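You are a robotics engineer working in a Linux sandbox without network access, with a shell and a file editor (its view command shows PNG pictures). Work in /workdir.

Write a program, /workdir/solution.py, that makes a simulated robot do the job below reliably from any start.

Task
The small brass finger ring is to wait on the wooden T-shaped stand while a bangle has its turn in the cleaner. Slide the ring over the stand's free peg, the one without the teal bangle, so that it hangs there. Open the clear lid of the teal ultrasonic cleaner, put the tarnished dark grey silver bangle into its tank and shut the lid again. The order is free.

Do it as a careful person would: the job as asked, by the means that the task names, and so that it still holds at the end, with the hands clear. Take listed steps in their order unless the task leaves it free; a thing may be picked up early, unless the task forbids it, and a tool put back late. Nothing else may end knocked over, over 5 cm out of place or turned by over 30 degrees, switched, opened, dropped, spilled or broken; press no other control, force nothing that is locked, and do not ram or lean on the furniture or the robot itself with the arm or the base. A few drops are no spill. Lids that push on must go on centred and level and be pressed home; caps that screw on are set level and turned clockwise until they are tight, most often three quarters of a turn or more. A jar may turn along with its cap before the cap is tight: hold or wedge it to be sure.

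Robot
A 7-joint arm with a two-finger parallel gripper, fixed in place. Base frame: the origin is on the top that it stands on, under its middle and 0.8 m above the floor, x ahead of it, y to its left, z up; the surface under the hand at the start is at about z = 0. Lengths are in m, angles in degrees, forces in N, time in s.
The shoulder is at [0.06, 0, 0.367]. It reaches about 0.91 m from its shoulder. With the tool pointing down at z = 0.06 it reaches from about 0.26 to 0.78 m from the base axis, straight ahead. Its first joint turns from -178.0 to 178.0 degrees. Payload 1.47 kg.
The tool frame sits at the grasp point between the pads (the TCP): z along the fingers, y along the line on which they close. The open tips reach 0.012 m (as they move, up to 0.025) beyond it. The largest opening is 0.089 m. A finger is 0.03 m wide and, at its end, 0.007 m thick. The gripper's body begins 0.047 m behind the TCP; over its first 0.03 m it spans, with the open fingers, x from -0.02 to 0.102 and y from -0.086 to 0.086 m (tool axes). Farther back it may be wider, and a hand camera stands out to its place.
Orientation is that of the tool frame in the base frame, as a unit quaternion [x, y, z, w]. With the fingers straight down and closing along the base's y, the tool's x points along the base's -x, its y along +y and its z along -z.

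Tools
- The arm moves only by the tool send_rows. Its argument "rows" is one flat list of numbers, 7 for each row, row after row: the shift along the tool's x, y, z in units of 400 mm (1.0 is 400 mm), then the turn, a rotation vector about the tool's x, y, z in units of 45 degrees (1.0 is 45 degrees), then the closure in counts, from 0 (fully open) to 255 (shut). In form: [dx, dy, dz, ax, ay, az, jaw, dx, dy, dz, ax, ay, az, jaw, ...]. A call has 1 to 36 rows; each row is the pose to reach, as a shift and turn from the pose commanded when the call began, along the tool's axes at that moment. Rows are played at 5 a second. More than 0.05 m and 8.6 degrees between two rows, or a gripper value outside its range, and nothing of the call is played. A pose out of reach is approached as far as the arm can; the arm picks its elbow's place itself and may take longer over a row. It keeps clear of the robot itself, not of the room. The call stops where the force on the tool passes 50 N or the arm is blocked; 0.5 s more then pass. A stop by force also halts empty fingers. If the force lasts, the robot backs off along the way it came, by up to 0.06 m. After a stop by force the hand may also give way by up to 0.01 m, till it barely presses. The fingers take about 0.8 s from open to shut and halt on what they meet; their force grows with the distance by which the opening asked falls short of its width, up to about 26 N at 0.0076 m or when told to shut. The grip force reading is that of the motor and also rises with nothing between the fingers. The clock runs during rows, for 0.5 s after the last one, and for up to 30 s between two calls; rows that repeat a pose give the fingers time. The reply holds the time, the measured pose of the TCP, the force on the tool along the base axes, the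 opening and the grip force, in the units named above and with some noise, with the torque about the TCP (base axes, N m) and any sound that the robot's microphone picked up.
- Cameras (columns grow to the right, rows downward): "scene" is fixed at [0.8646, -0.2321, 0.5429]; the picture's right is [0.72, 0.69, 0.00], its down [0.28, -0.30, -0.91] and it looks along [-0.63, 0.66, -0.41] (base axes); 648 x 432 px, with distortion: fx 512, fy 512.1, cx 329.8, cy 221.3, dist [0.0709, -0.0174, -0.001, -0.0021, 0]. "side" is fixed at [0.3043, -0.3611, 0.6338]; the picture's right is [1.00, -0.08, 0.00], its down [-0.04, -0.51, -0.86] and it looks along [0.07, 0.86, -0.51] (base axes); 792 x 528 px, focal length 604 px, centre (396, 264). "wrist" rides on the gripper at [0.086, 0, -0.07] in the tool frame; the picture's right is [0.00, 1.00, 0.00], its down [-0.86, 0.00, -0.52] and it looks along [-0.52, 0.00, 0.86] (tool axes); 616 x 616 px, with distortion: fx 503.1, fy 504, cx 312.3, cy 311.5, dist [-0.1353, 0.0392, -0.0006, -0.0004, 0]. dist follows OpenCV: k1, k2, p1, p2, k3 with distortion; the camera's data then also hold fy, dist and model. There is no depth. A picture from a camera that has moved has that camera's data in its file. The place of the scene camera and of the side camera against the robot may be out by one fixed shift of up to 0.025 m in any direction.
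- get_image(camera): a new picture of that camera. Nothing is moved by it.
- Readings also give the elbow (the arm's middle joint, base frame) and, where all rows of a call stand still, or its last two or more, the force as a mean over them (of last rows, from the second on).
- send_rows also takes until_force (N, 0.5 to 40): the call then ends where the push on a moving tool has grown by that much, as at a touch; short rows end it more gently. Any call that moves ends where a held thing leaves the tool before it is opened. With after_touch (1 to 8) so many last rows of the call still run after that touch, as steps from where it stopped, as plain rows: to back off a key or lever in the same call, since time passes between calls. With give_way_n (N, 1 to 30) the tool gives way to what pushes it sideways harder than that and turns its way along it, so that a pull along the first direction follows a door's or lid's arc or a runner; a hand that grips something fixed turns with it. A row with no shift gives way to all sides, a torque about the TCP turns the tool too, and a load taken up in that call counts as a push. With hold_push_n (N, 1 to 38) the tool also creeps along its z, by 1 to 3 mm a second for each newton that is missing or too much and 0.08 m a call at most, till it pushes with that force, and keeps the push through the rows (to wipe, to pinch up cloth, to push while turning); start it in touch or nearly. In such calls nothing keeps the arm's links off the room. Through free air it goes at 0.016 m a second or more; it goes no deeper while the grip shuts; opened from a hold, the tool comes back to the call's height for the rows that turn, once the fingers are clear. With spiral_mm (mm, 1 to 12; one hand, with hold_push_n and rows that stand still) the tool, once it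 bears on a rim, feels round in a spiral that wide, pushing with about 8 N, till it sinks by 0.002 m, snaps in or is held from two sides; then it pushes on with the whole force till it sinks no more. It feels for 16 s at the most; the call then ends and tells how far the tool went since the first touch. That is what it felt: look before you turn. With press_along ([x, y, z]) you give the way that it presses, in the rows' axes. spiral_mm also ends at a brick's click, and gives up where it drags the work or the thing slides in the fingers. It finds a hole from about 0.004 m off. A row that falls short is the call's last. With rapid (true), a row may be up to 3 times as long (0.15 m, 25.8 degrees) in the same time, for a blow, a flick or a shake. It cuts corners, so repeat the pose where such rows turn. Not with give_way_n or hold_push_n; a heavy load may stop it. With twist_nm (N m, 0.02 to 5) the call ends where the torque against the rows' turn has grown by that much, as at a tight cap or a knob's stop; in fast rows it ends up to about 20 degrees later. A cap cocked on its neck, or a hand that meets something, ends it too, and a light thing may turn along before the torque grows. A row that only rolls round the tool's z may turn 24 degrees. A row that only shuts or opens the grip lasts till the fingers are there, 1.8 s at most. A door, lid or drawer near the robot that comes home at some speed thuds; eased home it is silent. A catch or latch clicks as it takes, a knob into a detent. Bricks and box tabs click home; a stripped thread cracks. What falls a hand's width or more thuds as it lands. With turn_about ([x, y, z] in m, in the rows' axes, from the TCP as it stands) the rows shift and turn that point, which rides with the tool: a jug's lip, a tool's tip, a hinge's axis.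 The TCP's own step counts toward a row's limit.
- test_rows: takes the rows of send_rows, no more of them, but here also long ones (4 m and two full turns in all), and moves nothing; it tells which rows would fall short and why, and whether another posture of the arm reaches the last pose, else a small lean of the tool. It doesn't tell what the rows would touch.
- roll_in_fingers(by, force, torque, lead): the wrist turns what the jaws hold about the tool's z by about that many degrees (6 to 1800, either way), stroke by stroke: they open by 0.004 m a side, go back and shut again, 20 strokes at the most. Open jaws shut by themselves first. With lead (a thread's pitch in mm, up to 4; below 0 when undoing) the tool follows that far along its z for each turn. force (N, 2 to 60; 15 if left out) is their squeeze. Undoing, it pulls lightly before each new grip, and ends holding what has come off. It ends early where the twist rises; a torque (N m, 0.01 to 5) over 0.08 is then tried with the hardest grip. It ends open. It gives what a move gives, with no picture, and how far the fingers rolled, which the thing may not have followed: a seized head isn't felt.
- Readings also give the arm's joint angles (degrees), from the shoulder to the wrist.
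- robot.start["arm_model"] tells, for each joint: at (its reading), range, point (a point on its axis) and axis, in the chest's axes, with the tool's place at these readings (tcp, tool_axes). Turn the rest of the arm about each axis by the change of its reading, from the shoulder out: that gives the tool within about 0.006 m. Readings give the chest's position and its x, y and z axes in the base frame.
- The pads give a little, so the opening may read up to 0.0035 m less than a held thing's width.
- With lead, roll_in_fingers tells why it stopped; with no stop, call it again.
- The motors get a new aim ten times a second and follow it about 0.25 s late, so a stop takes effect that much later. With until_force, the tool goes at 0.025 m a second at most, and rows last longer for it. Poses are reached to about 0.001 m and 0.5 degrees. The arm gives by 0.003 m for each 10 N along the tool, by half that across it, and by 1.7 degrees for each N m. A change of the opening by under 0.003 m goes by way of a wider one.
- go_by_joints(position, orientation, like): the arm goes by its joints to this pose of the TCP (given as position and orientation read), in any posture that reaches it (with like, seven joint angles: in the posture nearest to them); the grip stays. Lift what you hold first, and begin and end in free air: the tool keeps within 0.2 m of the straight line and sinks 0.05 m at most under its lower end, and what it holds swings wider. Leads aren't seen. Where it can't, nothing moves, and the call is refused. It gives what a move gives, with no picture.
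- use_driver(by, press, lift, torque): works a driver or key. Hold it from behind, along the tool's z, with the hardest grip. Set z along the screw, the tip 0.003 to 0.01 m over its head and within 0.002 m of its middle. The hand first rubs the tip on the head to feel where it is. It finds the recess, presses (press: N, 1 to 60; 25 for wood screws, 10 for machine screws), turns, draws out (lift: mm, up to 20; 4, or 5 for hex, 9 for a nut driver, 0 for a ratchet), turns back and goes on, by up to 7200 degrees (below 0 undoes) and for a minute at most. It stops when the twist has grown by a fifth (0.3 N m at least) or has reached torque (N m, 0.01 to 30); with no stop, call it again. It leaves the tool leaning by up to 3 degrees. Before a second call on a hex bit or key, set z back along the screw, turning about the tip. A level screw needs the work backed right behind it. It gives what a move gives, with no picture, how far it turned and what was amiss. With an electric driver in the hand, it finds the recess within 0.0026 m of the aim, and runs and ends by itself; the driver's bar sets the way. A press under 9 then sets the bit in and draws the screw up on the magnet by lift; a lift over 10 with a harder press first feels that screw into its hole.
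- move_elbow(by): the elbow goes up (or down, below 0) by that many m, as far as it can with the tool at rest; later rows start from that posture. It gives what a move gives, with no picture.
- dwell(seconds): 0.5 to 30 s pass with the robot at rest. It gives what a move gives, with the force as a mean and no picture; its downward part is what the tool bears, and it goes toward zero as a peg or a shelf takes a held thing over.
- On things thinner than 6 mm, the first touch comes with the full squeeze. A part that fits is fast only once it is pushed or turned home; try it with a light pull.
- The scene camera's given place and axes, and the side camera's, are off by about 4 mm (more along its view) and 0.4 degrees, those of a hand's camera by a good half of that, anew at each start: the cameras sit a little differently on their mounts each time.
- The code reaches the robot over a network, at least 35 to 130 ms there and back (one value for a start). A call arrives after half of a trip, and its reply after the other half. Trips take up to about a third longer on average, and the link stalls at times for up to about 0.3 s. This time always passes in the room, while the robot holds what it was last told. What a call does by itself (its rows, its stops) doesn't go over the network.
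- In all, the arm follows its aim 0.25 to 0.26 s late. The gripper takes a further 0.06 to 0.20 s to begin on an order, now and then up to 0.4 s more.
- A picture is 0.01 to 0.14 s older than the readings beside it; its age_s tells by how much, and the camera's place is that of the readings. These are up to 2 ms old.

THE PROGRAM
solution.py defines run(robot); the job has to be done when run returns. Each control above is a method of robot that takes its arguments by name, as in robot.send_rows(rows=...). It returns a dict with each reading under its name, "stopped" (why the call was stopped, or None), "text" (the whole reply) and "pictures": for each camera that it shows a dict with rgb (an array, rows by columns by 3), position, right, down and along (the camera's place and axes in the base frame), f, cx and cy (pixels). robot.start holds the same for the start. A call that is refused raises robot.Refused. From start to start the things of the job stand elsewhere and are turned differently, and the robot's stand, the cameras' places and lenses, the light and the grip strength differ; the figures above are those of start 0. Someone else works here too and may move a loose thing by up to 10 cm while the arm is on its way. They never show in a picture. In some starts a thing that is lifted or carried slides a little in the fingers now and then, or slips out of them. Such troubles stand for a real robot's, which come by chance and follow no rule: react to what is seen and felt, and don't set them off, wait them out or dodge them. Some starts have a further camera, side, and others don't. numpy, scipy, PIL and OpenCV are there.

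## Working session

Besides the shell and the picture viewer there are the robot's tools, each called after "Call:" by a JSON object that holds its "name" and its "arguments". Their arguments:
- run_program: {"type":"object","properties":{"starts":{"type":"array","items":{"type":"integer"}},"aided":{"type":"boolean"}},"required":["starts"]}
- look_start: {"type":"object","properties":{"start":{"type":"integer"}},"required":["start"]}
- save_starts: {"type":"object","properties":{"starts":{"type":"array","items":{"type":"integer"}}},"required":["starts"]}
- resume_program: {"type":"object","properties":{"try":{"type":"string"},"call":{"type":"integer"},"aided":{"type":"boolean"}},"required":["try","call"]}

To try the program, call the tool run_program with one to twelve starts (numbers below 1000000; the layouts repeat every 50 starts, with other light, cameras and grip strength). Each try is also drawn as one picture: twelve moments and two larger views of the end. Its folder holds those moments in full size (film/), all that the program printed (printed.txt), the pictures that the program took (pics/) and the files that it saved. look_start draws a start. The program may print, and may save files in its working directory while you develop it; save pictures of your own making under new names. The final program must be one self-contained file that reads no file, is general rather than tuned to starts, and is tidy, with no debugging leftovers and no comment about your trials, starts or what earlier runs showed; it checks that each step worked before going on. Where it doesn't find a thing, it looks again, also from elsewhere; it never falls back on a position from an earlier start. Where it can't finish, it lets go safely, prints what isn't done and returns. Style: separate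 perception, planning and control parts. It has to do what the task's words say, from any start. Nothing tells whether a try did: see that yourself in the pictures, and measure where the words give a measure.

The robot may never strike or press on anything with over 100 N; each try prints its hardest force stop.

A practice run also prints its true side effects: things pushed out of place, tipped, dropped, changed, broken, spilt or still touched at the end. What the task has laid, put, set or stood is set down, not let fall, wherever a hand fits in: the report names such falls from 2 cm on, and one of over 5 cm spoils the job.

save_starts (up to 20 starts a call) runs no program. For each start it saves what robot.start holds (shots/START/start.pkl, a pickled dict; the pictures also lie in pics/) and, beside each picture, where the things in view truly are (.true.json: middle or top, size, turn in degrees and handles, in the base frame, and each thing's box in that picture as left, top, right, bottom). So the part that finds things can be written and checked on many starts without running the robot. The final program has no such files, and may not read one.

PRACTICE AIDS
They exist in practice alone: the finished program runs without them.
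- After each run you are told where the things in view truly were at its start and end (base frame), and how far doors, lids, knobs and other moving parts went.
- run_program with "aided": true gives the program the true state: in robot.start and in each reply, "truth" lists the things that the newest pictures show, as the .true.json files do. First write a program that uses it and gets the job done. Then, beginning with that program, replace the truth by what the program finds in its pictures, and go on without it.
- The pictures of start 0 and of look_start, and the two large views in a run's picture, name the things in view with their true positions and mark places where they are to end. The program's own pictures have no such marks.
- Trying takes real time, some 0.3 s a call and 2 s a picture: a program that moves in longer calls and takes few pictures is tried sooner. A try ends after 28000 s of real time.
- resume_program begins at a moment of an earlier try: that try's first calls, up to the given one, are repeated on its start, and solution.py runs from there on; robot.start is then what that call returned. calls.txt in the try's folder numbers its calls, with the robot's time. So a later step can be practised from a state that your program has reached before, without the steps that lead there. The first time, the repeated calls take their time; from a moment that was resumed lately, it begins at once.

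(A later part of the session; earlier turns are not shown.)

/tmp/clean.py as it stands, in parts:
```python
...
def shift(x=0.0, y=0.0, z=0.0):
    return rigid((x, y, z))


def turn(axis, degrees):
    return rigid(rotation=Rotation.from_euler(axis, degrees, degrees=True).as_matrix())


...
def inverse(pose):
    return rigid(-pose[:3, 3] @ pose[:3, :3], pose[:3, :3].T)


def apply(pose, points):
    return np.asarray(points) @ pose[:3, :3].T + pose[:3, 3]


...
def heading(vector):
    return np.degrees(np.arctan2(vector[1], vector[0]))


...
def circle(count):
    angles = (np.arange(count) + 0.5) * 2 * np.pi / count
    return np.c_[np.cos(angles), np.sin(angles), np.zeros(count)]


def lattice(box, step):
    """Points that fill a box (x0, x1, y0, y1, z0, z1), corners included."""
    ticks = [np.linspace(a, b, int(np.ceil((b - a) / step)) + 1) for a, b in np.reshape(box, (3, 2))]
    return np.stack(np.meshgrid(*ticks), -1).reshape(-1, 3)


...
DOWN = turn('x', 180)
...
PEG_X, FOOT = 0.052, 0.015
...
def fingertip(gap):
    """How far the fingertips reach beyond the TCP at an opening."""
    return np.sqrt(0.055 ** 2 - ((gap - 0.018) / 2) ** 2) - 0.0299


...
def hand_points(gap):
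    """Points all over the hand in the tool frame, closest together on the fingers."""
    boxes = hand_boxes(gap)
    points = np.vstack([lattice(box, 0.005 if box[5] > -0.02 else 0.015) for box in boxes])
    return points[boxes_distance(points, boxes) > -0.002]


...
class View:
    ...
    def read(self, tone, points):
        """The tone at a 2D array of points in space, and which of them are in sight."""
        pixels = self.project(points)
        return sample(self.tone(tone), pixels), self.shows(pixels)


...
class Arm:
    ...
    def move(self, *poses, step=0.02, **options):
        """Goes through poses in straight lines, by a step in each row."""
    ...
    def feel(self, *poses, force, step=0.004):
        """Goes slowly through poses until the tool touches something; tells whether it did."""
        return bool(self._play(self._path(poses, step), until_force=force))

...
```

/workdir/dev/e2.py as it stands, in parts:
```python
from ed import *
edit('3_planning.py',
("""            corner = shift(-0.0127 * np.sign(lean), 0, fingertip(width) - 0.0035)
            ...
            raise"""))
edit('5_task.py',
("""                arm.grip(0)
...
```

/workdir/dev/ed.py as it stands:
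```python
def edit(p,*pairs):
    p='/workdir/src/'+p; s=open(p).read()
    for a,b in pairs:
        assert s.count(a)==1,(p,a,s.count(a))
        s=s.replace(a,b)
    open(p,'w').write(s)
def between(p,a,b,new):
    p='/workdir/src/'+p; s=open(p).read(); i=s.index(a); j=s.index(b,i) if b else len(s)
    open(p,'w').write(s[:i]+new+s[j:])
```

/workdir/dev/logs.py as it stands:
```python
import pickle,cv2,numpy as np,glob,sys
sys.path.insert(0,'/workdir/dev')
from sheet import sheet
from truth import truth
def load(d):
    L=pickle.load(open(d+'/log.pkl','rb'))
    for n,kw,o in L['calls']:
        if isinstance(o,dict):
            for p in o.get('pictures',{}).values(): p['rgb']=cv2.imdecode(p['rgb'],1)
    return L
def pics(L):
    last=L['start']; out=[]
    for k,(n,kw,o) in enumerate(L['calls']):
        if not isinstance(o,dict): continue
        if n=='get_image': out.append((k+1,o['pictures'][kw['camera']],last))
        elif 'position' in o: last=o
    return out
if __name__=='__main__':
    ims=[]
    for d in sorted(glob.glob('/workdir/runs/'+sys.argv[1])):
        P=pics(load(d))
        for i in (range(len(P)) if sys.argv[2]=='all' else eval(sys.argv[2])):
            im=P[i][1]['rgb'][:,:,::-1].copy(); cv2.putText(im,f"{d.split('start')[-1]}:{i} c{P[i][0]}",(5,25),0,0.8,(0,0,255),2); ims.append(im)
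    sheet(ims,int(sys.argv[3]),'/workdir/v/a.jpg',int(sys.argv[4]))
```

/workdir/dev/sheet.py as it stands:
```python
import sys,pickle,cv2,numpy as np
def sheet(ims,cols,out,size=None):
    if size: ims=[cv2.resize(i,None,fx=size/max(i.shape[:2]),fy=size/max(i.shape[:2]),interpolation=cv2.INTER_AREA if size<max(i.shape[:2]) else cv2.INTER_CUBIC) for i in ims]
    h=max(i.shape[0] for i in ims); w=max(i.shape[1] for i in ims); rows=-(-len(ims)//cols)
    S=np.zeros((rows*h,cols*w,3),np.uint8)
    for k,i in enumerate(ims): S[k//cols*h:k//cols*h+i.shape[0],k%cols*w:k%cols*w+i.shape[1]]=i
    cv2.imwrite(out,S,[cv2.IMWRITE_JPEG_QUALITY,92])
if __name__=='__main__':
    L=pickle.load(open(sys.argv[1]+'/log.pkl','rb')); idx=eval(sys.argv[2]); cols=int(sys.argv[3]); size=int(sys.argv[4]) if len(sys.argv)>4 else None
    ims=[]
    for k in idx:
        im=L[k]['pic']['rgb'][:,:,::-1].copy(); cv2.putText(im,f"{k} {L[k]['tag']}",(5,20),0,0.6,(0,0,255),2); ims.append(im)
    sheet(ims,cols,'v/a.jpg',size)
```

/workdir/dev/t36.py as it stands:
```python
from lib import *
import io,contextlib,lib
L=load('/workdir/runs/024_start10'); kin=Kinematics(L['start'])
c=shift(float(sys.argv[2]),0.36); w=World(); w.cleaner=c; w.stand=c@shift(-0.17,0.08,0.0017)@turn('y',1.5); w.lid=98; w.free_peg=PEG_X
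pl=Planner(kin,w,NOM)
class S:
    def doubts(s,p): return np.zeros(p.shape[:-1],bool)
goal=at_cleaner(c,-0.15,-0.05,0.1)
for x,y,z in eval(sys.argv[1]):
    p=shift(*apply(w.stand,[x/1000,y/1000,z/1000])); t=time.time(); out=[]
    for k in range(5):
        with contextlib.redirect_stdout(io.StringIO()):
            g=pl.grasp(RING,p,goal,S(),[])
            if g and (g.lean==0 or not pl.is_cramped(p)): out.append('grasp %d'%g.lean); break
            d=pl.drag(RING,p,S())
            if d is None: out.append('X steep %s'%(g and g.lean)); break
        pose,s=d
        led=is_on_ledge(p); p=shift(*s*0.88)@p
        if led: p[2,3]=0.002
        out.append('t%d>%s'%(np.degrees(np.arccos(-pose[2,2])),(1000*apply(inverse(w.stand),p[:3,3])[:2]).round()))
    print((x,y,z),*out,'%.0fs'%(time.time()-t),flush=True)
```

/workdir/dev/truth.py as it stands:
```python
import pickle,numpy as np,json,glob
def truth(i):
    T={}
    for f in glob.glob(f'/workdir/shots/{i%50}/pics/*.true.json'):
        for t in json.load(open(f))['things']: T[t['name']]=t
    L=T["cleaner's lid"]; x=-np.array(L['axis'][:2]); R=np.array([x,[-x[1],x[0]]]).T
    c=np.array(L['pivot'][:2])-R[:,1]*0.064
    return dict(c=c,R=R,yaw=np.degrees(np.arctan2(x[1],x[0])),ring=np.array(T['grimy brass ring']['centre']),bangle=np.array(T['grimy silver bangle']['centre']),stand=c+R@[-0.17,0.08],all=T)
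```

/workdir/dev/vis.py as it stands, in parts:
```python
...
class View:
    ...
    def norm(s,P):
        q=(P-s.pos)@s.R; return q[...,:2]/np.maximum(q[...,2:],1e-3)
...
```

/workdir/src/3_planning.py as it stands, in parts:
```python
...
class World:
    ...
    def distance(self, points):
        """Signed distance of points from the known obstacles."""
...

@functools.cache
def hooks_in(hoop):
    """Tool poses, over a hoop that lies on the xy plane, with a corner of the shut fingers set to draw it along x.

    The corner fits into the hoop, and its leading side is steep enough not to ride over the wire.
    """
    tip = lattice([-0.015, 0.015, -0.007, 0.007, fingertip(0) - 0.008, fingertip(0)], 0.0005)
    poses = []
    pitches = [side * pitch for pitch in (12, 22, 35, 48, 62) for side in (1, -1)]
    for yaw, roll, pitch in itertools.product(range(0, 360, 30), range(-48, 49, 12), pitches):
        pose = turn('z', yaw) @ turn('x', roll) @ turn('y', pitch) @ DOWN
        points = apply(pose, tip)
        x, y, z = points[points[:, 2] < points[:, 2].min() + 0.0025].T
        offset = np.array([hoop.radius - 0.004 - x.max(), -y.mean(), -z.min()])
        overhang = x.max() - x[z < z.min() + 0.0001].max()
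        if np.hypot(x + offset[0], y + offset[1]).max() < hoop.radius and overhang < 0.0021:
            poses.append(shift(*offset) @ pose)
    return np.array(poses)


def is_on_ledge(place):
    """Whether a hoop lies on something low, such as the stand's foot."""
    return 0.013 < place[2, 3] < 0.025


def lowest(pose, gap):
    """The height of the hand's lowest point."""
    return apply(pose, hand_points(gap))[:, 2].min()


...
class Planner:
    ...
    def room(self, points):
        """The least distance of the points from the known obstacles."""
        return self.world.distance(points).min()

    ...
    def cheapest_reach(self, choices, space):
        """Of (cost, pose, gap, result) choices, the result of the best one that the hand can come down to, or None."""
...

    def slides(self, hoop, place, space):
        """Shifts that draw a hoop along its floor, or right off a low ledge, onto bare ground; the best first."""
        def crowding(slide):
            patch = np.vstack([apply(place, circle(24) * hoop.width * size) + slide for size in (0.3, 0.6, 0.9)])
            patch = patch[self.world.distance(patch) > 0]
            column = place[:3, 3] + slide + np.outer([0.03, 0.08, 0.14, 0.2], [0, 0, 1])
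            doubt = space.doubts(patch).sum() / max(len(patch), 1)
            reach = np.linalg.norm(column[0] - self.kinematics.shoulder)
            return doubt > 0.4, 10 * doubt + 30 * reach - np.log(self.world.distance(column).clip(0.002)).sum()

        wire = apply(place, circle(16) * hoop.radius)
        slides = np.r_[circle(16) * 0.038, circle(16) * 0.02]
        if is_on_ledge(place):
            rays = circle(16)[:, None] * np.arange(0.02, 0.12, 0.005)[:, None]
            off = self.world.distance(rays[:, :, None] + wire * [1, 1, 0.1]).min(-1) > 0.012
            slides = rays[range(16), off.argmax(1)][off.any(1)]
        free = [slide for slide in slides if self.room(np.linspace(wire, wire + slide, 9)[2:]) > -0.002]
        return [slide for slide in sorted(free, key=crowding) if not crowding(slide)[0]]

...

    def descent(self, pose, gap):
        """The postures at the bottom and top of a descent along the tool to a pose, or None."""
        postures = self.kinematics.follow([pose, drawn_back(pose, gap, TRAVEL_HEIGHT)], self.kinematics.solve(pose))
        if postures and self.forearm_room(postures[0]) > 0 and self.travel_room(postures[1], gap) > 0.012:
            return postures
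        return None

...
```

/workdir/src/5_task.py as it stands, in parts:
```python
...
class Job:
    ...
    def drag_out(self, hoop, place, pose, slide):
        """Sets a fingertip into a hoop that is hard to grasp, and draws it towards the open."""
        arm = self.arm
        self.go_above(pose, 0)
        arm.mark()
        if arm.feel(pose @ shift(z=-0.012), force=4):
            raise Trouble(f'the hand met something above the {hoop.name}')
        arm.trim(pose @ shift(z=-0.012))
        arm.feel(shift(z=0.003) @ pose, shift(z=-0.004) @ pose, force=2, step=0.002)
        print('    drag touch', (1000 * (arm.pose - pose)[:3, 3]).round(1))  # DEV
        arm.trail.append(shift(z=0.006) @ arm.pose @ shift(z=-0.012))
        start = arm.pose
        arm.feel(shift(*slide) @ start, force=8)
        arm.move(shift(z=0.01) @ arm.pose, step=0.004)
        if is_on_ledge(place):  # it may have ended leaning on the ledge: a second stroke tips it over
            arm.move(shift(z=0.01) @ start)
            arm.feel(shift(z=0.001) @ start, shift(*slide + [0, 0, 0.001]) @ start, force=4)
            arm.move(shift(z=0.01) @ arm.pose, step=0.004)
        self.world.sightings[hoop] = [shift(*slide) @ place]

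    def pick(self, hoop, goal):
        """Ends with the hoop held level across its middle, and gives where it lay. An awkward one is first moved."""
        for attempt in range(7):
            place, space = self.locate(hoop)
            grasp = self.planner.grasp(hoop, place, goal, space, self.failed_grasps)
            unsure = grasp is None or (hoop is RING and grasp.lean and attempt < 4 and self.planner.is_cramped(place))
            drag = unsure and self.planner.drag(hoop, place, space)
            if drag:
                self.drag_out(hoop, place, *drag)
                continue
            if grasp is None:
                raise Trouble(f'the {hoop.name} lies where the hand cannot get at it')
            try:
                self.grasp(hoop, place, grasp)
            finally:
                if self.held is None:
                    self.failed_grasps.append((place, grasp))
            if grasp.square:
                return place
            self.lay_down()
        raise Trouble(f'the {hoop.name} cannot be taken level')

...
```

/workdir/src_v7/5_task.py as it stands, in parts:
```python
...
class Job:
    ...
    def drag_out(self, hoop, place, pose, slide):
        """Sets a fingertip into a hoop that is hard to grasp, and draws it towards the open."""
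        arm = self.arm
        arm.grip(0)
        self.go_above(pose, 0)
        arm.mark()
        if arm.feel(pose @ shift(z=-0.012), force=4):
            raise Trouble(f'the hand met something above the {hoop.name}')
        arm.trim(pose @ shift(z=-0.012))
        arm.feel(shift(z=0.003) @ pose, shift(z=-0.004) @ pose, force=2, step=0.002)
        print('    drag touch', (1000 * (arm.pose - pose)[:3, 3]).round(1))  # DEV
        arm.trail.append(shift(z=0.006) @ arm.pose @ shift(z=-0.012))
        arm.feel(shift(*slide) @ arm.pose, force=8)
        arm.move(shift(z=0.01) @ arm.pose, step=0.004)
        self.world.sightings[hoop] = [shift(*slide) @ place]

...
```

Call:
{"name": "run_program", "arguments": {"starts": [3,8,11,12,13,14]}}

```text
start 3: the program ran to its end; ended at 464 s after 217 calls; force stops 0; side effects: none; picture: runs/040_start3/film.png
truly, at the start (base frame, m): grimy brass ring middle [0.575, 0.049, 0.002], turned 104.0 degrees; right peg of the stand top [0.397, 0.43, 0.215], turned 0.0 degrees; cleaner's lid middle [0.51, 0.358, 0.095], turned to -0.0 degrees (shut 0.0, open 100.0); grimy silver bangle middle [0.502, -0.023, 0.002], turned -99.0 degrees; cleaner's tank top [0.51, 0.36, 0.035], turned 0.0 degrees; enamelled bangle middle [0.293, 0.444, 0.191], turned 0.0 degrees; display stand middle [0.343, 0.44, 0.114], turned 0.0 degrees; amber resin bead middle [0.194, 0.436, 0.012], turned 0.0 degrees; whole cowrie shell middle [0.209, 0.403, 0.005], turned -89.0 degrees; ground-open cowrie shell middle [0.202, 0.383, 0.006], turned -30.0 degrees; ground-open cowrie shell middle [0.191, 0.404, 0.005], turned -96.0 degrees; pliers handle middle [0.166, 0.447, 0.01], turned to -0.0 degrees (shut 0.0, open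 26.0); spiral bead middle [0.161, 0.394, 0.006], turned -3.0 degrees; spiral bead earring middle [0.149, 0.392, 0.006], turned 0.0 degrees; head pin middle [0.181, 0.391, 0.001], turned 0.0 degrees; small wooden bead middle [0.194, 0.354, 0.003], turned -8.0 degrees
truly, at the end (base frame, m): grimy brass ring middle [0.397, 0.43, 0.208], turned -173.0 degrees; right peg of the stand top [0.397, 0.43, 0.215], turned 0.0 degrees; cleaner's lid middle [0.51, 0.433, 0.161], turned to 97.7 degrees (shut 0.0, open 100.0); grimy silver bangle middle [0.502, -0.023, 0.002], turned -99.0 degrees; enamelled bangle middle [0.293, 0.444, 0.191], turned 0.0 degrees; display stand middle [0.343, 0.44, 0.114], turned 0.0 degrees; cleaner's time key middle [0.47, 0.28, 0.035], slid to -0.0 (shut 0.0, open 0.002); small glass bead middle [0.266, 0.332, 0.002], turned -21.0 degrees; small glass bead middle [0.256, 0.353, 0.002], turned -83.0 degrees; ear wire middle [0.245, 0.304, 0.001], turned -127.0 degrees; jump ring middle [0.245, 0.33, 0.0], turned 137.0 degrees; ultrasonic cleaner middle [0.51, 0.341, 0.046], turned 0.0 degrees; small wooden bead middle [0.245, 0.392, 0.002], turned -152.0 degrees; beaded ball middle [0.204, 0.26, 0.011], turned 32.0 degrees; ear wire middle [0.209, 0.326, 0.001], turned 0.0 degrees; earring hook middle [0.206, 0.307, 0.002], turned to -0.0 degrees (shut -100.0, open 100.0)
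truly, parts that move: cleaner's lid turns from 0 (shut) to 100 (open) degrees: -0 at the start, -0 to 97.7 on the way, 97.7 at the end; pliers handle turns from 0 (shut) to 26 (open) degrees: -0 at the start, -0 to -0 on the way, -0 at the end; cleaner's time key slides from 0 (shut) to 2 (open) mm: -0 at the start, -0 to -0 on the way, -0 at the end; cleaner's start key slides from 0 (shut) to 2 (open) mm: -0 at the start, -0 to -0 on the way, -0 at the end; UV lamp's start key slides from 0 (shut) to 2 (open) mm: -0 at the start, -0 to -0 on the way, -0 at the end; UV lamp's drawer slides from 0 (shut) to 85 (open) mm: 0 at the start, 0 to 0 on the way, 0 at the end; earring hook turns from -100 (shut) to 100 (open) degrees: -0 at the start, -0 to -0 on the way, -0 at the end; polisher's switch turns from -10 (shut) to 10 (open) degrees: -10 at the start, -10 to -10 on the way, -10 at the end
let go at [-102.4  -10.9  141.3] [180.   -0.  -90.1]
check_hold: the ring slipped out of the fingers
result True

start 8: the program ran to its end; ended at 412 s after 175 calls; force stops 0; side effects: none; picture: runs/040_start8/film.png
truly, at the start (base frame, m): grimy brass ring middle [0.439, 0.167, 0.002], turned 11.0 degrees; right peg of the stand top [0.397, 0.43, 0.215], turned 0.0 degrees; cleaner's lid middle [0.51, 0.358, 0.095], turned to -0.0 degrees (shut 0.0, open 100.0); grimy silver bangle middle [0.589, 0.096, 0.002], turned 92.0 degrees; cleaner's tank top [0.51, 0.36, 0.035], turned 0.0 degrees; enamelled bangle middle [0.293, 0.444, 0.191], turned 0.0 degrees; abalone shell middle [0.104, 0.457, 0.008], turned 0.0 degrees; engraved barrel bead middle [0.114, 0.356, 0.006], turned -65.0 degrees; spiral bead earring middle [0.149, 0.392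, 0.006], turned 0.0 degrees; wire hoop middle [0.072, 0.412, 0.004], turned 62.0 degrees; brooch needle middle [0.12, 0.383, 0.002], turned to -0.0 degrees (shut 0.0, open 120.0); wire hoop middle [0.073, 0.413, 0.003], turned 80.0 degrees; brooch needle middle [0.13, 0.408, 0.002], turned to -0.0 degrees (shut 0.0, open 120.0); spiral bead middle [0.161, 0.394, 0.006], turned -3.0 degrees; wire hoop middle [0.072, 0.411, 0.002], turned 65.0 degrees; pliers handle middle [0.166, 0.447, 0.01], turned to -0.0 degrees (shut 0.0, open 26.0)
truly, at the end (base frame, m): grimy brass ring middle [0.302, 0.391, 0.011], turned 10.0 degrees; right peg of the stand top [0.397, 0.43, 0.215], turned 0.0 degrees; cleaner's lid middle [0.51, 0.432, 0.161], turned to 97.3 degrees (shut 0.0, open 100.0); grimy silver bangle middle [0.589, 0.096, 0.002], turned 92.0 degrees; cleaner's tank top [0.51, 0.36, 0.035], turned 0.0 degrees; enamelled bangle middle [0.292, 0.444, 0.191], turned 0.0 degrees; display stand middle [0.342, 0.44, 0.114], turned 0.0 degrees; cleaner's time key middle [0.47, 0.28, 0.035], slid to -0.0 (shut 0.0, open 0.002); small glass bead middle [0.266, 0.332, 0.002], turned -21.0 degrees; small glass bead middle [0.256, 0.353, 0.002], turned -83.0 degrees; jump ring middle [0.245, 0.33, 0.0], turned 137.0 degrees; ultrasonic cleaner middle [0.51, 0.341, 0.046], turned 0.0 degrees; small wooden bead middle [0.245, 0.392, 0.002], turned -152.0 degrees; beaded ball middle [0.204, 0.26, 0.011], turned 32.0 degrees; ear wire middle [0.209, 0.326, 0.001], turned 0.0 degrees; earring hook middle [0.206, 0.307, 0.002], turned to -0.0 degrees (shut -100.0, open 100.0)
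truly, parts that move: cleaner's lid turns from 0 (shut) to 100 (open) degrees: -0 at the start, -0 to 97.3 on the way, 97.3 at the end; brooch needle turns from 0 (shut) to 120 (open) degrees: -0 at the start, -0 to -0 on the way, -0 at the end; brooch needle turns from 0 (shut) to 120 (open) degrees: -0 at the start, -0 to -0 on the way, -0 at the end; pliers handle turns from 0 (shut) to 26 (open) degrees: -0 at the start, -0 to -0 on the way, -0 at the end; cleaner's time key slides from 0 (shut) to 2 (open) mm: -0 at the start, -0 to -0 on the way, -0 at the end; cleaner's start key slides from 0 (shut) to 2 (open) mm: -0 at the start, -0 to -0 on the way, -0 at the end; earring hook turns from -100 (shut) to 100 (open) degrees: -0 at the start, -0 to -0 on the way, -0 at the end; UV lamp's start key slides from 0 (shut) to 2 (open) mm: -0 at the start, -0 to -0 on the way, -0 at the end
let go at [-158.    42.3  105.8] [175.6  70.1 -93.9]
check_hold: the ring slipped out of the fingers
hang_ring: the ring lies where the hand cannot get at it
hang_ring: the fingertips landed on something beside the ring
hang_ring: the ring lies where the hand cannot get at it
result False

start 11: the program ran to its end; ended at 292 s after 135 calls; force stops 0; side effects: none; picture: runs/040_start11/film.png
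truly, at the start (base frame, m): grimy brass ring middle [0.604, 0.231, 0.002], turned -176.0 degrees; right peg of the stand top [0.497, 0.43, 0.215], turned 0.0 degrees; cleaner's lid middle [0.61, 0.358, 0.095], turned to -0.0 degrees (shut 0.0, open 100.0); grimy silver bangle middle [0.452, 0.26, 0.002], turned 110.0 degrees; enamelled bangle middle [0.393, 0.444, 0.191], turned 0.0 degrees
truly, at the end (base frame, m): grimy brass ring middle [0.503, 0.392, 0.01], turned -158.0 degrees; right peg of the stand top [0.497, 0.43, 0.215], turned 0.0 degrees; cleaner's lid middle [0.61, 0.433, 0.161], turned to 97.9 degrees (shut 0.0, open 100.0); grimy silver bangle middle [0.452, 0.26, 0.002], turned 110.0 degrees; enamelled bangle middle [0.393, 0.444, 0.191], turned 0.0 degrees; display stand middle [0.443, 0.44, 0.114], turned 0.0 degrees; cleaner's time key middle [0.57, 0.28, 0.035], slid to -0.0 (shut 0.0, open 0.002); small glass bead middle [0.366, 0.332, 0.002], turned -21.0 degrees; small glass bead middle [0.356, 0.353, 0.002], turned -83.0 degrees; ear wire middle [0.345, 0.304, 0.001], turned -127.0 degrees; jump ring middle [0.345, 0.33, 0.0], turned 137.0 degrees; ultrasonic cleaner middle [0.61, 0.341, 0.046], turned 0.0 degrees; small wooden bead middle [0.345, 0.392, 0.002], turned -152.0 degrees; beaded ball middle [0.304, 0.26, 0.011], turned 32.0 degrees; ear wire middle [0.309, 0.326, 0.001], turned 0.0 degrees; earring hook middle [0.306, 0.307, 0.002], turned to -0.0 degrees (shut -100.0, open 100.0)
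truly, parts that move: cleaner's lid turns from 0 (shut) to 100 (open) degrees: -0 at the start, -0 to 97.9 on the way, 97.9 at the end; pliers handle turns from 0 (shut) to 26 (open) degrees: -0 at the start, -0 to -0 on the way, -0 at the end; threaded glass bead turns from -152 (shut) to 168 (open) degrees: -0 at the start, -0 to -0 on the way, -0 at the end; earring hook turns from -100 (shut) to 100 (open) degrees: -0 at the start, -0 to -0 on the way, -0 at the end; cleaner's time key slides from 0 (shut) to 2 (open) mm: -0 at the start, -0 to -0 on the way, -0 at the end; cleaner's start key slides from 0 (shut) to 2 (open) mm: -0 at the start, -0 to -0 on the way, -0 at the end; UV lamp's start key slides from 0 (shut) to 2 (open) mm: -0 at the start, -0 to -0 on the way, -0 at the end; UV lamp's drawer slides from 0 (shut) to 85 (open) mm: 0 at the start, 0 to 0 on the way, 0 at the end
let go at [-112.5    0.9  224.5] [176.   69.9 -93.6]
check_hold: the ring slipped out of the fingers
hang_ring: the ring lies where the hand cannot get at it
hang_ring: the ring lies where the hand cannot get at it
hang_ring: the ring lies where the hand cannot get at it
result False

start 12: the program ran to its end; ended at 132 s after 67 calls; force stops 0; side effects: none; picture: runs/040_start12/film.png
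truly, at the start (base frame, m): grimy brass ring middle [0.732, 0.125, 0.002], turned 126.0 degrees; right peg of the stand top [0.497, 0.43, 0.215], turned 0.0 degrees; cleaner's lid middle [0.61, 0.358, 0.095], turned to -0.0 degrees (shut 0.0, open 100.0); grimy silver bangle middle [0.531, 0.099, 0.002], turned 77.0 degrees; cleaner's tank top [0.61, 0.36, 0.035], turned 0.0 degrees; findings dish middle [0.39, 0.16, 0.014], turned 0.0 degrees; ear wire middle [0.461, 0.125, 0.001], turned 64.0 degrees; small wooden bead middle [0.319, 0.152, 0.002], turned -113.0 degrees; small glass bead middle [0.336, 0.166, 0.002], turned 168.0 degrees; ear wire middle [0.291, 0.147, 0.001], turned 98.0 degrees; small wooden bead middle [0.317, 0.167, 0.002], turned 80.0 degrees; silver thread spool middle [0.259, 0.187, 0.012], turned -178.0 degrees
truly, at the end (base frame, m): grimy brass ring middle [0.476, 0.283, 0.002], turned 159.0 degrees; right peg of the stand top [0.497, 0.43, 0.215], turned 0.0 degrees; cleaner's lid middle [0.61, 0.433, 0.161], turned to 98.1 degrees (shut 0.0, open 100.0); grimy silver bangle middle [0.531, 0.099, 0.002], turned 77.0 degrees; cleaner's tank top [0.61, 0.36, 0.035], turned 0.0 degrees; small glass bead middle [0.366, 0.332, 0.002], turned -21.0 degrees; cleaner's time key middle [0.57, 0.28, 0.035], slid to -0.0 (shut 0.0, open 0.002); small glass bead middle [0.356, 0.353, 0.002], turned -83.0 degrees; jump ring middle [0.345, 0.33, 0.0], turned 137.0 degrees; display stand middle [0.443, 0.44, 0.114], turned 0.0 degrees; small wooden bead middle [0.345, 0.392, 0.002], turned -152.0 degrees; ultrasonic cleaner middle [0.61, 0.341, 0.046], turned 0.0 degrees; findings dish middle [0.39, 0.16, 0.014], turned 0.0 degrees; beaded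 ball middle [0.304, 0.26, 0.011], turned 32.0 degrees; ear wire middle [0.339, 0.407, 0.001], turned -129.0 degrees; ground-open cowrie shell middle [0.302, 0.383, 0.006], turned -30.0 degrees
truly, parts that move: cleaner's lid turns from 0 (shut) to 100 (open) degrees: -0 at the start, -0 to 98.1 on the way, 98.1 at the end; cleaner's time key slides from 0 (shut) to 2 (open) mm: -0 at the start, -0 to -0 on the way, -0 at the end; earring hook turns from -100 (shut) to 100 (open) degrees: -0 at the start, -0 to -0 on the way, -0 at the end; cleaner's start key slides from 0 (shut) to 2 (open) mm: -0 at the start, -0 to -0 on the way, -0 at the end; UV lamp's start key slides from 0 (shut) to 2 (open) mm: -0 at the start, -0 to -0 on the way, -0 at the end; UV lamp's drawer slides from 0 (shut) to 85 (open) mm: 0 at the start, 0 to 0 on the way, 0 at the end; polisher's switch turns from -10 (shut) to 10 (open) degrees: -10 at the start, -10 to -10 on the way, -10 at the end
ion.py", line 1820, in run
    try: _run(p)
         ~~~~^^^
  File "solution.py", line 1787, in run
    job.take_ring_deeply()
    ~~~~~~~~~~~~~~~~~~~~^^
  File "solution.py", line 1646, in take_ring_deeply
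    self.fetch(RING, before)
    ~~~~~~~~~~^^^^^^^^^^^^^^
  File "solution.py", line 1551, in fetch
    if self.carry_beneath(pose):
       ~~~~~~~~~~~~~~~~~~^^^^^^
  File "solution.py", line 1478, in carry_beneath
    arm.move(*path, step=0.04)
    ~~~~~~~~^^^^^^^^^^^^^^^^^^
  File "solution.py", line 1235, in move
    raise Trouble(stopped or 'the arm fell short of its aim')
<run_path>.Trouble: stopped in row 16: the held thing left the tool; the commanded pose is now the measured one

start 13: the program ran to its end; ended at 378 s after 180 calls; force stops 0; side effects: none; picture: runs/040_start13/film.png
truly, at the start (base frame, m): grimy brass ring middle [0.578, 0.102, 0.002], turned -11.0 degrees; right peg of the stand top [0.397, 0.43, 0.215], turned 0.0 degrees; cleaner's lid middle [0.51, 0.358, 0.095], turned to -0.0 degrees (shut 0.0, open 100.0); grimy silver bangle middle [0.498, 0.145, 0.002], turned -174.0 degrees; cleaner's tank top [0.51, 0.36, 0.035], turned 0.0 degrees; enamelled bangle middle [0.293, 0.444, 0.191], turned 0.0 degrees; cleaner's time key middle [0.47, 0.28, 0.035], slid to -0.0 (shut 0.0, open 0.002); display stand middle [0.343, 0.44, 0.114], turned 0.0 degrees; ultrasonic cleaner middle [0.51, 0.341, 0.046], turned 0.0 degrees; cleaner's start key middle [0.55, 0.28, 0.035], slid to -0.0 (shut 0.0, open 0.002)
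truly, at the end (base frame, m): grimy brass ring middle [0.397, 0.428, 0.208], turned 1.0 degrees; right peg of the stand top [0.397, 0.431, 0.215], turned 0.0 degrees; cleaner's lid middle [0.51, 0.433, 0.161], turned to 97.7 degrees (shut 0.0, open 100.0); grimy silver bangle middle [0.498, 0.145, 0.002], turned -174.0 degrees; enamelled bangle middle [0.293, 0.444, 0.191], turned 0.0 degrees; display stand middle [0.343, 0.441, 0.114], turned 0.0 degrees; cleaner's time key middle [0.47, 0.28, 0.035], slid to -0.0 (shut 0.0, open 0.002); small glass bead middle [0.266, 0.332, 0.002], turned -21.0 degrees; small glass bead middle [0.256, 0.353, 0.002], turned -83.0 degrees; ear wire middle [0.245, 0.304, 0.001], turned -127.0 degrees; jump ring middle [0.245, 0.33, 0.0], turned 137.0 degrees; ultrasonic cleaner middle [0.51, 0.341, 0.046], turned 0.0 degrees; small wooden bead middle [0.245, 0.392, 0.002], turned -152.0 degrees; beaded ball middle [0.204, 0.26, 0.011], turned 32.0 degrees; ear wire middle [0.209, 0.326, 0.001], turned 0.0 degrees; earring hook middle [0.206, 0.307, 0.002], turned to -0.0 degrees (shut -100.0, open 100.0)
truly, parts that move: cleaner's lid turns from 0 (shut) to 100 (open) degrees: -0 at the start, -0 to 97.7 on the way, 97.7 at the end; cleaner's time key slides from 0 (shut) to 2 (open) mm: -0 at the start, -0 to -0 on the way, -0 at the end; cleaner's start key slides from 0 (shut) to 2 (open) mm: -0 at the start, -0 to -0 on the way, -0 at the end; UV lamp's start key slides from 0 (shut) to 2 (open) mm: -0 at the start, -0 to -0 on the way, -0 at the end; UV lamp's drawer slides from 0 (shut) to 85 (open) mm: 0 at the start, 0 to 0 on the way, 0 at the end; earring hook turns from -100 (shut) to 100 (open) degrees: -0 at the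 start, -0 to -0 on the way, -0 at the end; polisher's switch turns from -10 (shut) to 10 (open) degrees: -10 at the start, -10 to -10 on the way, -10 at the end; pliers handle turns from 0 (shut) to 26 (open) degrees: -0 at the start, -0 to -0 on the way, -0 at the end
let go at [-171.    44.6  106. ] [176.2  70.2 -93.5]
check_hold: the ring slipped out of the fingers
result True

start 14: the program ran to its end; ended at 310 s after 145 calls; force stops 0; side effects: none; picture: runs/040_start14/film.png
truly, at the start (base frame, m): grimy brass ring middle [0.537, 0.02, 0.002], turned 158.0 degrees; right peg of the stand top [0.497, 0.43, 0.215], turned 0.0 degrees; cleaner's lid middle [0.61, 0.358, 0.095], turned to -0.0 degrees (shut 0.0, open 100.0); grimy silver bangle middle [0.603, -0.032, 0.002], turned -154.0 degrees; cleaner's tank top [0.61, 0.36, 0.035], turned 0.0 degrees; enamelled bangle middle [0.393, 0.444, 0.191], turned 0.0 degrees; engraved barrel bead middle [0.186, 0.339, 0.005], turned 99.0 degrees; zigzag tube bead middle [0.181, 0.316, 0.005], turned 60.0 degrees; zigzag tube bead middle [0.183, 0.325, 0.004], turned 71.0 degrees; engraved barrel bead middle [0.214, 0.356, 0.006], turned -65.0 degrees; zigzag tube bead middle [0.195, 0.313, 0.005], turned 80.0 degrees; zigzag tube bead middle [0.195, 0.322, 0.004], turned -173.0 degrees; zigzag tube bead middle [0.186, 0.308, 0.004], turned 105.0 degrees; twisted glass bead middle [0.148, 0.299, 0.005], turned 162.0 degrees; striped glass pendant middle [0.139, 0.322, 0.004], turned 8.0 degrees; large crystal bead middle [0.12, 0.33, 0.005], turned 140.0 degrees
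truly, at the end (base frame, m): grimy brass ring middle [0.474, 0.431, 0.019], turned -156.0 degrees; right peg of the stand top [0.497, 0.43, 0.215], turned 0.0 degrees; cleaner's lid middle [0.61, 0.433, 0.161], turned to 97.6 degrees (shut 0.0, open 100.0); grimy silver bangle middle [0.603, -0.032, 0.002], turned -154.0 degrees; enamelled bangle middle [0.393, 0.444, 0.191], turned 0.0 degrees; display stand middle [0.443, 0.44, 0.114], turned 0.0 degrees; cleaner's time key middle [0.57, 0.28, 0.035], slid to -0.0 (shut 0.0, open 0.002); small glass bead middle [0.366, 0.332, 0.002], turned -21.0 degrees; small glass bead middle [0.356, 0.353, 0.002], turned -83.0 degrees; ear wire middle [0.345, 0.304, 0.001], turned -127.0 degrees; ultrasonic cleaner middle [0.61, 0.341, 0.046], turned 0.0 degrees; small wooden bead middle [0.345, 0.392, 0.002], turned -152.0 degrees; beaded ball middle [0.304, 0.26, 0.011], turned 32.0 degrees; ear wire middle [0.309, 0.326, 0.001], turned 0.0 degrees; earring hook middle [0.306, 0.307, 0.002], turned to -0.0 degrees (shut -100.0, open 100.0); ear wire middle [0.339, 0.407, 0.001], turned -129.0 degrees
truly, parts that move: cleaner's lid turns from 0 (shut) to 100 (open) degrees: -0 at the start, -0 to 97.6 on the way, 97.6 at the end; threaded glass bead turns from -152 (shut) to 168 (open) degrees: -0 at the start, -0 to -0 on the way, -0 at the end; threaded crystal bead turns from -205 (shut) to 115 (open) degrees: -0 at the start, -0 to -0 on the way, -0 at the end; earring hook turns from -100 (shut) to 100 (open) degrees: -0 at the start, -0 to -0 on the way, -0 at the end; cleaner's time key slides from 0 (shut) to 2 (open) mm: -0 at the start, -0 to -0 on the way, -0 at the end; cleaner's start key slides from 0 (shut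) to 2 (open) mm: -0 at the start, -0 to -0 on the way, -0 at the end; UV lamp's start key slides from 0 (shut) to 2 (open) mm: -0 at the start, -0 to -0 on the way, -0 at the end; UV lamp's drawer slides from 0 (shut) to 85 (open) mm: 0 at the start, 0 to 0 on the way, 0 at the end
let go at [-137.5   40.7  113.2] [175.5  70.2 -93.8]
check_hold: the ring slipped out of the fingers
hang_ring: the ring lies where the hand cannot get at it
hang_ring: the ring lies where the hand cannot get at it
hang_ring: the ring lies where the hand cannot get at it
result False
```

```bash
cd /workdir && for s in 8 11 14; do echo "=== $s"; sed -n '/let go/,$p' runs/040_start$s/dev.txt | grep -v "trim\|      low\|mismatch [1-9]\|teal\|hanging\|travel\|  stand\|0.002 . strength" | cut -c1-135 | uniq -c | cut -c6- | head -34; done; python dev/logs.py "040_start[18]*" "[-3,-2]" 4 400 2>/dev/null; ls runs/040*/log.pkl
```

```text
=== 8
 1 let go at [-158.    42.3  105.8] [175.6  70.1 -93.9]
 1 check_hold: the ring slipped out of the fingers
 1 == hang_ring
 2     ring [0.3532 0.4288 0.0189] strength 0.42 support 0.77 96 [0.134 0.079] mismatch 0.20
 1     ring [0.3527 0.4264 0.0189] strength 0.66 support 0.60 96 [0.133 0.074] mismatch 0.16
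 1     reach (255, -50, 0.0325, 0.024, False) cost 27.46
 1     reach ('[350.4 419.7  44.9] [-162.4   46.6  -73.2]', array([-0.079, -0.053,  0.   ])) cost 9.06
 1     drag touch [-0.2  0.7  0.8]
 1     ring [0.3032 0.3839 0.0199] strength 0.37 support 0.80 96 [0.134 0.077] mismatch 0.18
13     reach None cost inf
 1 hang_ring: the ring lies where the hand cannot get at it
 2     ring [0.3021 0.3923 0.0201] strength 0.23 support 0.47 96 [0.11  0.074] mismatch 0.12
 1     ring [0.3076 0.3912 0.0199] strength 0.10 support 0.29 96 [0.102 0.071] mismatch 0.21
 1     loose ring [301.2 391.5  11.9] [66.1  5.2  1.2] support 0.94 192 mismatch 0.16
 1     reach (315, 58, 0.0325, 0.024, False) cost 6.27
12     reach None cost inf
 1     ring [0.302  0.391  0.0106] strength 0.41 support 0.72 96 [0.147 0.08 ] mismatch 0.34
 1     ring [0.3025 0.3911 0.0108] strength 0.62 support 0.60 96 [0.15  0.083] mismatch 0.39
 1     touch [ 0.2 -0.2 -3.4] growth 0.0004
 1 hang_ring: the fingertips landed on something beside the ring
 1     ring [0.304  0.3845 0.0199] strength 0.43 support 0.71 96 [0.133 0.076] mismatch 0.17
13     reach None cost inf
 1 hang_ring: the ring lies where the hand cannot get at it
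 1 result False
=== 11
 1 let go at [-112.5    0.9  224.5] [176.   69.9 -93.6]
 1 check_hold: the ring slipped out of the fingers
 1 == hang_ring
 2     ring [0.5023 0.3922 0.0171] strength 0.23 support 0.55 96 [0.11  0.073] mismatch 0.12
12     reach None cost inf
 1 hang_ring: the ring lies where the hand cannot get at it
 2     ring [0.5025 0.3925 0.0172] strength 0.26 support 0.54 96 [0.109 0.064] mismatch 0.15
13     reach None cost inf
 1 hang_ring: the ring lies where the hand cannot get at it
 2     ring [0.5025 0.3927 0.0169] strength 0.26 support 0.55 96 [0.11  0.075] mismatch 0.14
 6     reach None cost inf
 1 hang_ring: the ring lies where the hand cannot get at it
 1 result False
=== 14
 1 let go at [-137.5   40.7  113.2] [175.5  70.2 -93.8]
 1 check_hold: the ring slipped out of the fingers
 1 == hang_ring
 2     ring [0.4736 0.4324 0.0174] strength 0.39 support 0.76 96 [0.134 0.076] mismatch 0.18
 1     ring [0.4746 0.4293 0.0174] strength 0.63 support 0.41 96 [0.119 0.074] mismatch 0.05
 1     loose ring [473.6 432.3  13.9] [ 2.8 -0.6 -0. ] support 0.59 192 mismatch 0.18
 7     reach None cost inf
 1 hang_ring: the ring lies where the hand cannot get at it
 2     ring [0.4739 0.4334 0.0175] strength 0.37 support 0.78 96 [0.136 0.077] mismatch 0.21
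 1     ring [0.4736 0.4296 0.0175] strength 0.61 support 0.42 96 [0.125 0.075] mismatch 0.08
 1     loose ring [474.  433.4  15.2] [0.5 0.6 0. ] support 0.68 192 mismatch 0.20
 9     reach None cost inf
 1 hang_ring: the ring lies where the hand cannot get at it
 2     ring [0.4735 0.4327 0.0172] strength 0.36 support 0.80 96 [0.133 0.08 ] mismatch 0.19
 1     ring [0.4743 0.4307 0.0172] strength 0.64 support 0.40 96 [0.136 0.078] mismatch 0.21
 1     loose ring [473.5 432.7  14.3] [ 4.  -0.2 -0. ] support 0.61 192 mismatch 0.19
 9     reach None cost inf
 1 hang_ring: the ring lies where the hand cannot get at it
 1 result False
runs/040_start11/log.pkl
runs/040_start12/log.pkl
runs/040_start13/log.pkl
runs/040_start14/log.pkl
runs/040_start3/log.pkl
runs/040_start8/log.pkl
```

View /workdir/v/a.jpg

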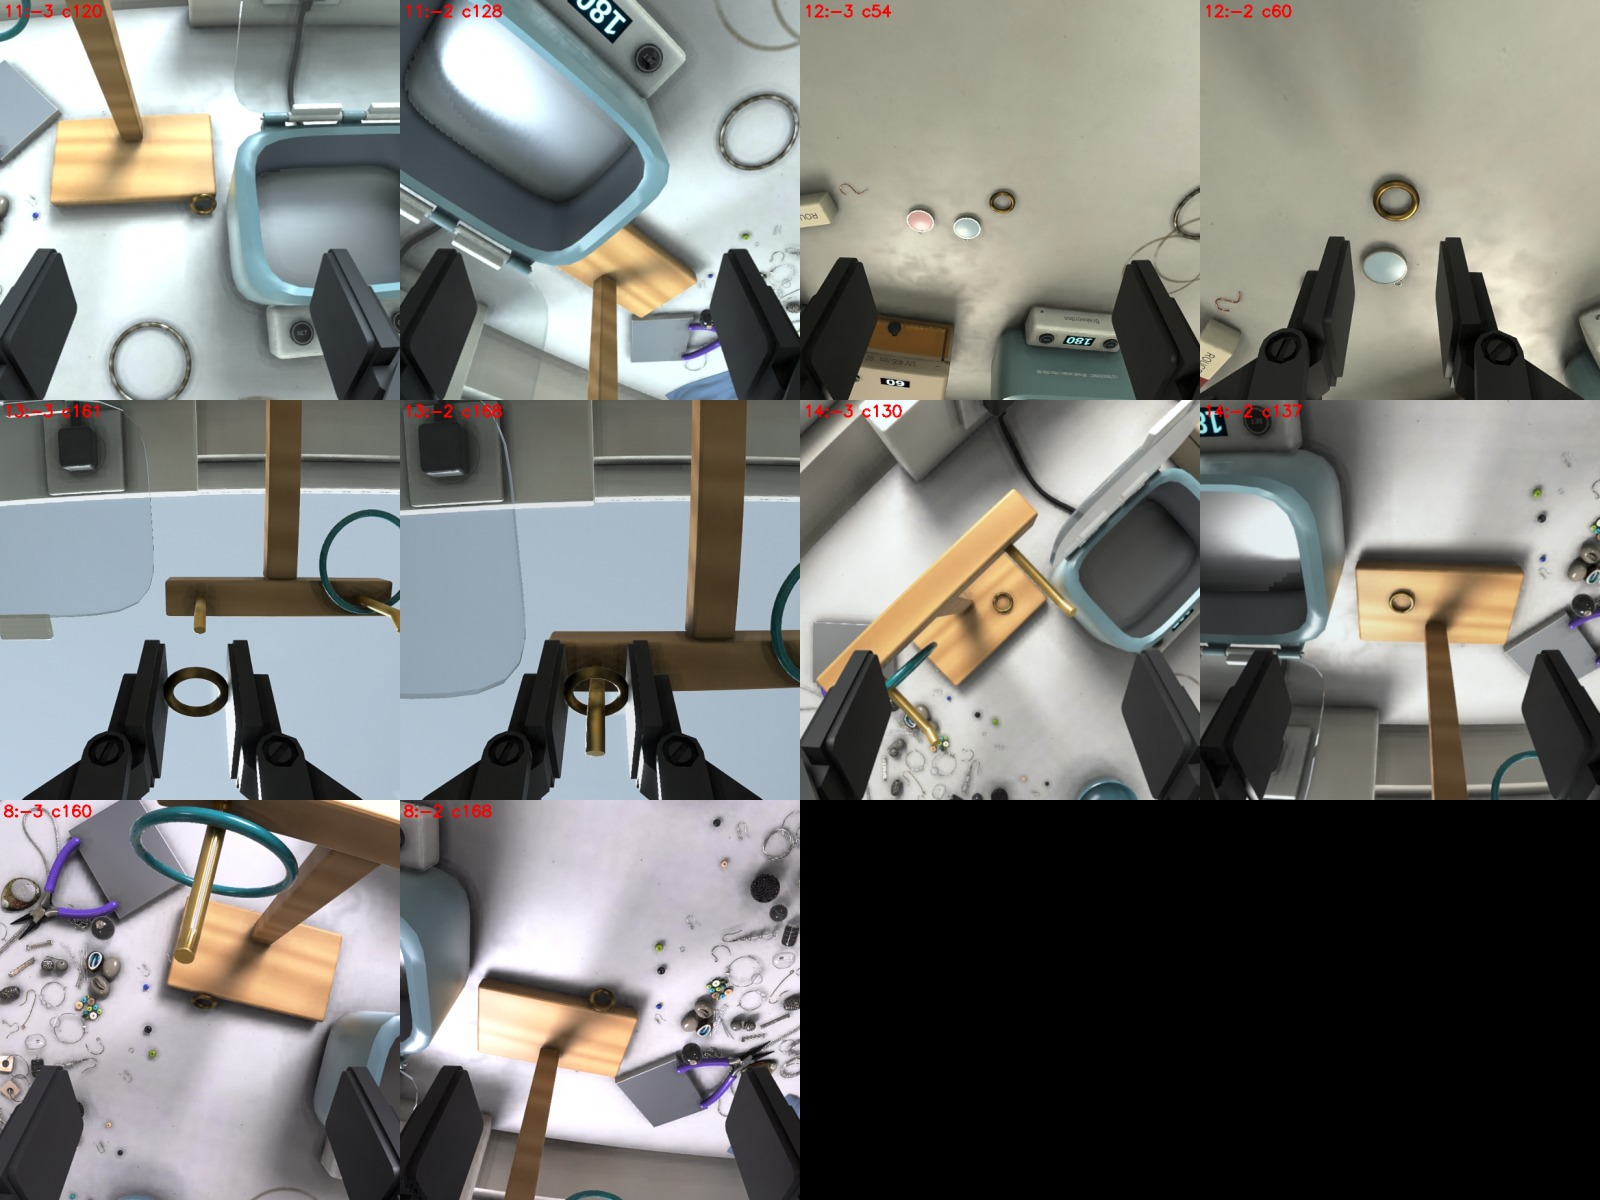

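```bash
cd /workdir && python - <<'E'
import sys; sys.path.insert(0,'dev')
from ed import *
edit('5_task.py',
('''        start = arm.pose
        arm.feel(shift(*slide) @ start, force=8)
        arm.move(shift(z=0.01) @ arm.pose, step=0.004)
        if is_on_ledge(place):  # it may have ended leaning on the ledge: a second stroke tips it over
            arm.move(shift(z=0.01) @ start)
            arm.feel(shift(z=0.001) @ start, shift(*slide + [0, 0, 0.001]) @ start, force=4)
            arm.move(shift(z=0.01) @ arm.pose, step=0.004)
''','''        arm.feel(shift(*slide) @ arm.pose, force=8)
        arm.move(shift(z=0.01) @ arm.pose, step=0.004)
'''),
('for attempt in range(7):','for attempt in range(9):'),('attempt < 4','attempt < 6'))
edit('3_planning.py',
('''def is_on_ledge(place):
    """Whether a hoop lies on something low, such as the stand's foot."""
    return 0.013 < place[2, 3] < 0.025


''',''))
between('3_planning.py','@functools.cache\ndef hooks_in','def lowest(','''@functools.cache
def hooks_in(hoop):
    """Tool poses, over a hoop that lies on the xy plane, with a corner of the shut fingers set to draw it along x.

    The corner fits into the hoop. Each pose comes with a cost, which grows as its leading side overhangs the wire.
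    """
    tip = lattice([-0.015, 0.015, -0.007, 0.007, fingertip(0) - 0.008, fingertip(0)], 0.0005)
    hooks = []
    pitches = [side * pitch for pitch in (12, 22, 35, 48, 62) for side in (1, -1)]
    for yaw, roll, pitch in itertools.product(range(0, 360, 30), range(-48, 49, 12), pitches):
        pose = turn('z', yaw) @ turn('x', roll) @ turn('y', pitch) @ DOWN
        points = apply(pose, tip)
        x, y, z = points[points[:, 2] < points[:, 2].min() + 0.0025].T
        offset = np.array([hoop.radius - 0.004 - x.max(), -y.mean(), -z.min()])
        overhang = x.max() - x[z < z.min() + 0.0001].max()
        if np.hypot(x + offset[0], y + offset[1]).max() < hoop.radius and overhang < 0.004:
            hooks.append((abs(pose[2, 2] + 0.8) + 3000 * max(0, overhang - 0.002), shift(*offset) @ pose))
    return hooks


''')
between('3_planning.py','    def slides(self, hoop, place, space):','    def descent(self','''    def strokes(self, hoop, place, space):
        """Ways to draw a hoop onto open, bare ground, the best first, each as a spot on its floor and a shift."""
        def rating(slide):
            patch = np.vstack([circle(24) * hoop.width * size for size in (0.3, 0.6, 0.9)]) + place[:3, 3] + slide
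            patch = patch[self.world.distance(patch - [0, 0, 0.004]) > 0]
            doubt = space.doubts(patch).sum() / max(len(patch), 20)
            column = place[:3, 3] + slide + np.outer([0.03, 0.08, 0.14, 0.2], [0, 0, 1])
            crowding = -np.log(self.world.distance(column).clip(0.002)).sum()
            return doubt > 0.4, 10 * doubt + crowding + 30 * np.linalg.norm(column[0] - self.kinematics.shoulder)

        stand, wire = self.world.stand, apply(place, circle(16) * hoop.radius)
        x, y, z = apply(inverse(stand), place[:3, 3])
        if abs(x) < 0.08 and (-0.062 if z > 0.005 else -0.051) < y < -0.034:  # on the foot's brink, or leaning on it
            return [(apply(stand, [x, -0.026, FOOT]), stand[:3, :3] @ [side, -0.04, 0]) for side in (0, -0.012, 0.012)]
        slides = [slide for slide in np.r_[circle(16) * 0.038, circle(16) * 0.02]
                  if self.room(np.linspace(wire, wire + slide, 4)[1:]) > -0.002]
        spot = np.r_[place[:2, 3], wire[:, 2].min() - hoop.wire]
        return [(spot, slide) for slide in sorted(slides, key=rating) if not rating(slide)[0]]

    def drag(self, hoop, place, space):
        """A pose in which the shut fingers hook the hoop, and the shift that draws it towards the open, or None."""
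        for spot, slide in self.strokes(hoop, place, space)[:10]:
            floor = shift(*spot) @ turn('z', heading(slide))
            hooks = [(cost, floor @ pose) for cost, pose in hooks_in(hoop)]
            choices = [(cost, pose, 0, (pose, slide)) for cost, pose in hooks if lowest(pose, 0) > -0.003
                       and self.room(apply(pose, hand_points(0)[::4]) + slide + [0, 0, 0.008]) > 0.004]
            chosen = self.cheapest_reach(choices, space)
            if chosen is not None:
                return chosen
        return None

''')
E
sed -n '/def hooks_in/,/return hooks/p' src/3_planning.py >/dev/null
cd dev; python - <<'E'
import re
s=open('t36.py').read()
s=s.replace("""        led=is_on_ledge(p); p=shift(*s*0.88)@p
        if led: p[2,3]=0.002
""","""        yl=apply(inverse(w.stand),p[:3,3])[1]; zz=p[2,3]; p=shift(*s*0.88)@p
        l=apply(inverse(w.stand),p[:3,3])
        if zz>0.014 and l[1]<-0.042: l[1]=-0.048; l[2]=0.009; p=shift(*apply(w.stand,l))
        elif 0.005<zz<0.014: l[1]=-0.066; p=shift(*apply(w.stand,l)); p[2,3]=0.002
""").replace("range(5)","range(7)")
open('t36.py','w').write(s)
E
P="[(0,-10,17),(35,-9,17),(-40,-20,17),(55,-30,17),(63,-48,9),(-38,-48,9),(50,10,17),(70,-60,2)]"; python t36.py "$P" 0.51 & python t36.py "$P" 0.61 > /tmp/o2; wait; cat /tmp/o2
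```

```text
(0, -10, 17) t48>[ 19. -38.] t34>[ 19. -48.] t34>[ 19. -66.] t36>[ 12. -99.] grasp 0 26s
(35, -9, 17) t49>[ 16. -37.] t34>[ 16. -48.] t34>[ 17. -66.] t36>[ 10. -99.] grasp 0 20s
(-40, -20, 17) t48>[-47. -48.] t48>[-46. -66.] t36>[-53. -99.] grasp 0 22s
(55, -30, 17) t41>[ 36. -48.] t32>[ 37. -66.] t37>[ 18. -94.] grasp 0 13s
(63, -48, 9) t48>[ 63. -66.] t41>[ 35. -85.] t16>[  17. -112.] grasp 0 14s
(-38, -48, 9) t48>[-38. -66.] t36>[-44. -99.] grasp 0 12s
(50, 10, 17) t48>[ 31. -18.] t41>[ 25. -48.] t34>[ 25. -66.] t41>[ 19. -99.] grasp 0 15s
(70, -60, 2) X steep None 13s
(0, -10, 17) t48>[ 19. -38.] t34>[ 19. -48.] t34>[ 19. -66.] t36>[ 12. -99.] grasp 0 20s
(35, -9, 17) t49>[ 16. -37.] t34>[ 16. -48.] t34>[ 17. -66.] t36>[ 10. -99.] grasp 0 17s
(-40, -20, 17) t48>[-47. -48.] t48>[-46. -66.] t36>[-53. -99.] grasp 0 19s
(55, -30, 17) t41>[ 36. -48.] t32>[ 37. -66.] t32>[ 18. -94.] grasp 0 12s
(63, -48, 9) t48>[ 63. -66.] t41>[ 35. -85.] t16>[  17. -112.] grasp 0 13s
(-38, -48, 9) t48>[-38. -66.] t36>[-44. -99.] grasp 0 14s
(50, 10, 17) t48>[ 31. -18.] t41>[ 25. -48.] t34>[ 25. -66.] t41>[ 19. -99.] grasp 0 18s
(70, -60, 2) X steep None 15s
```

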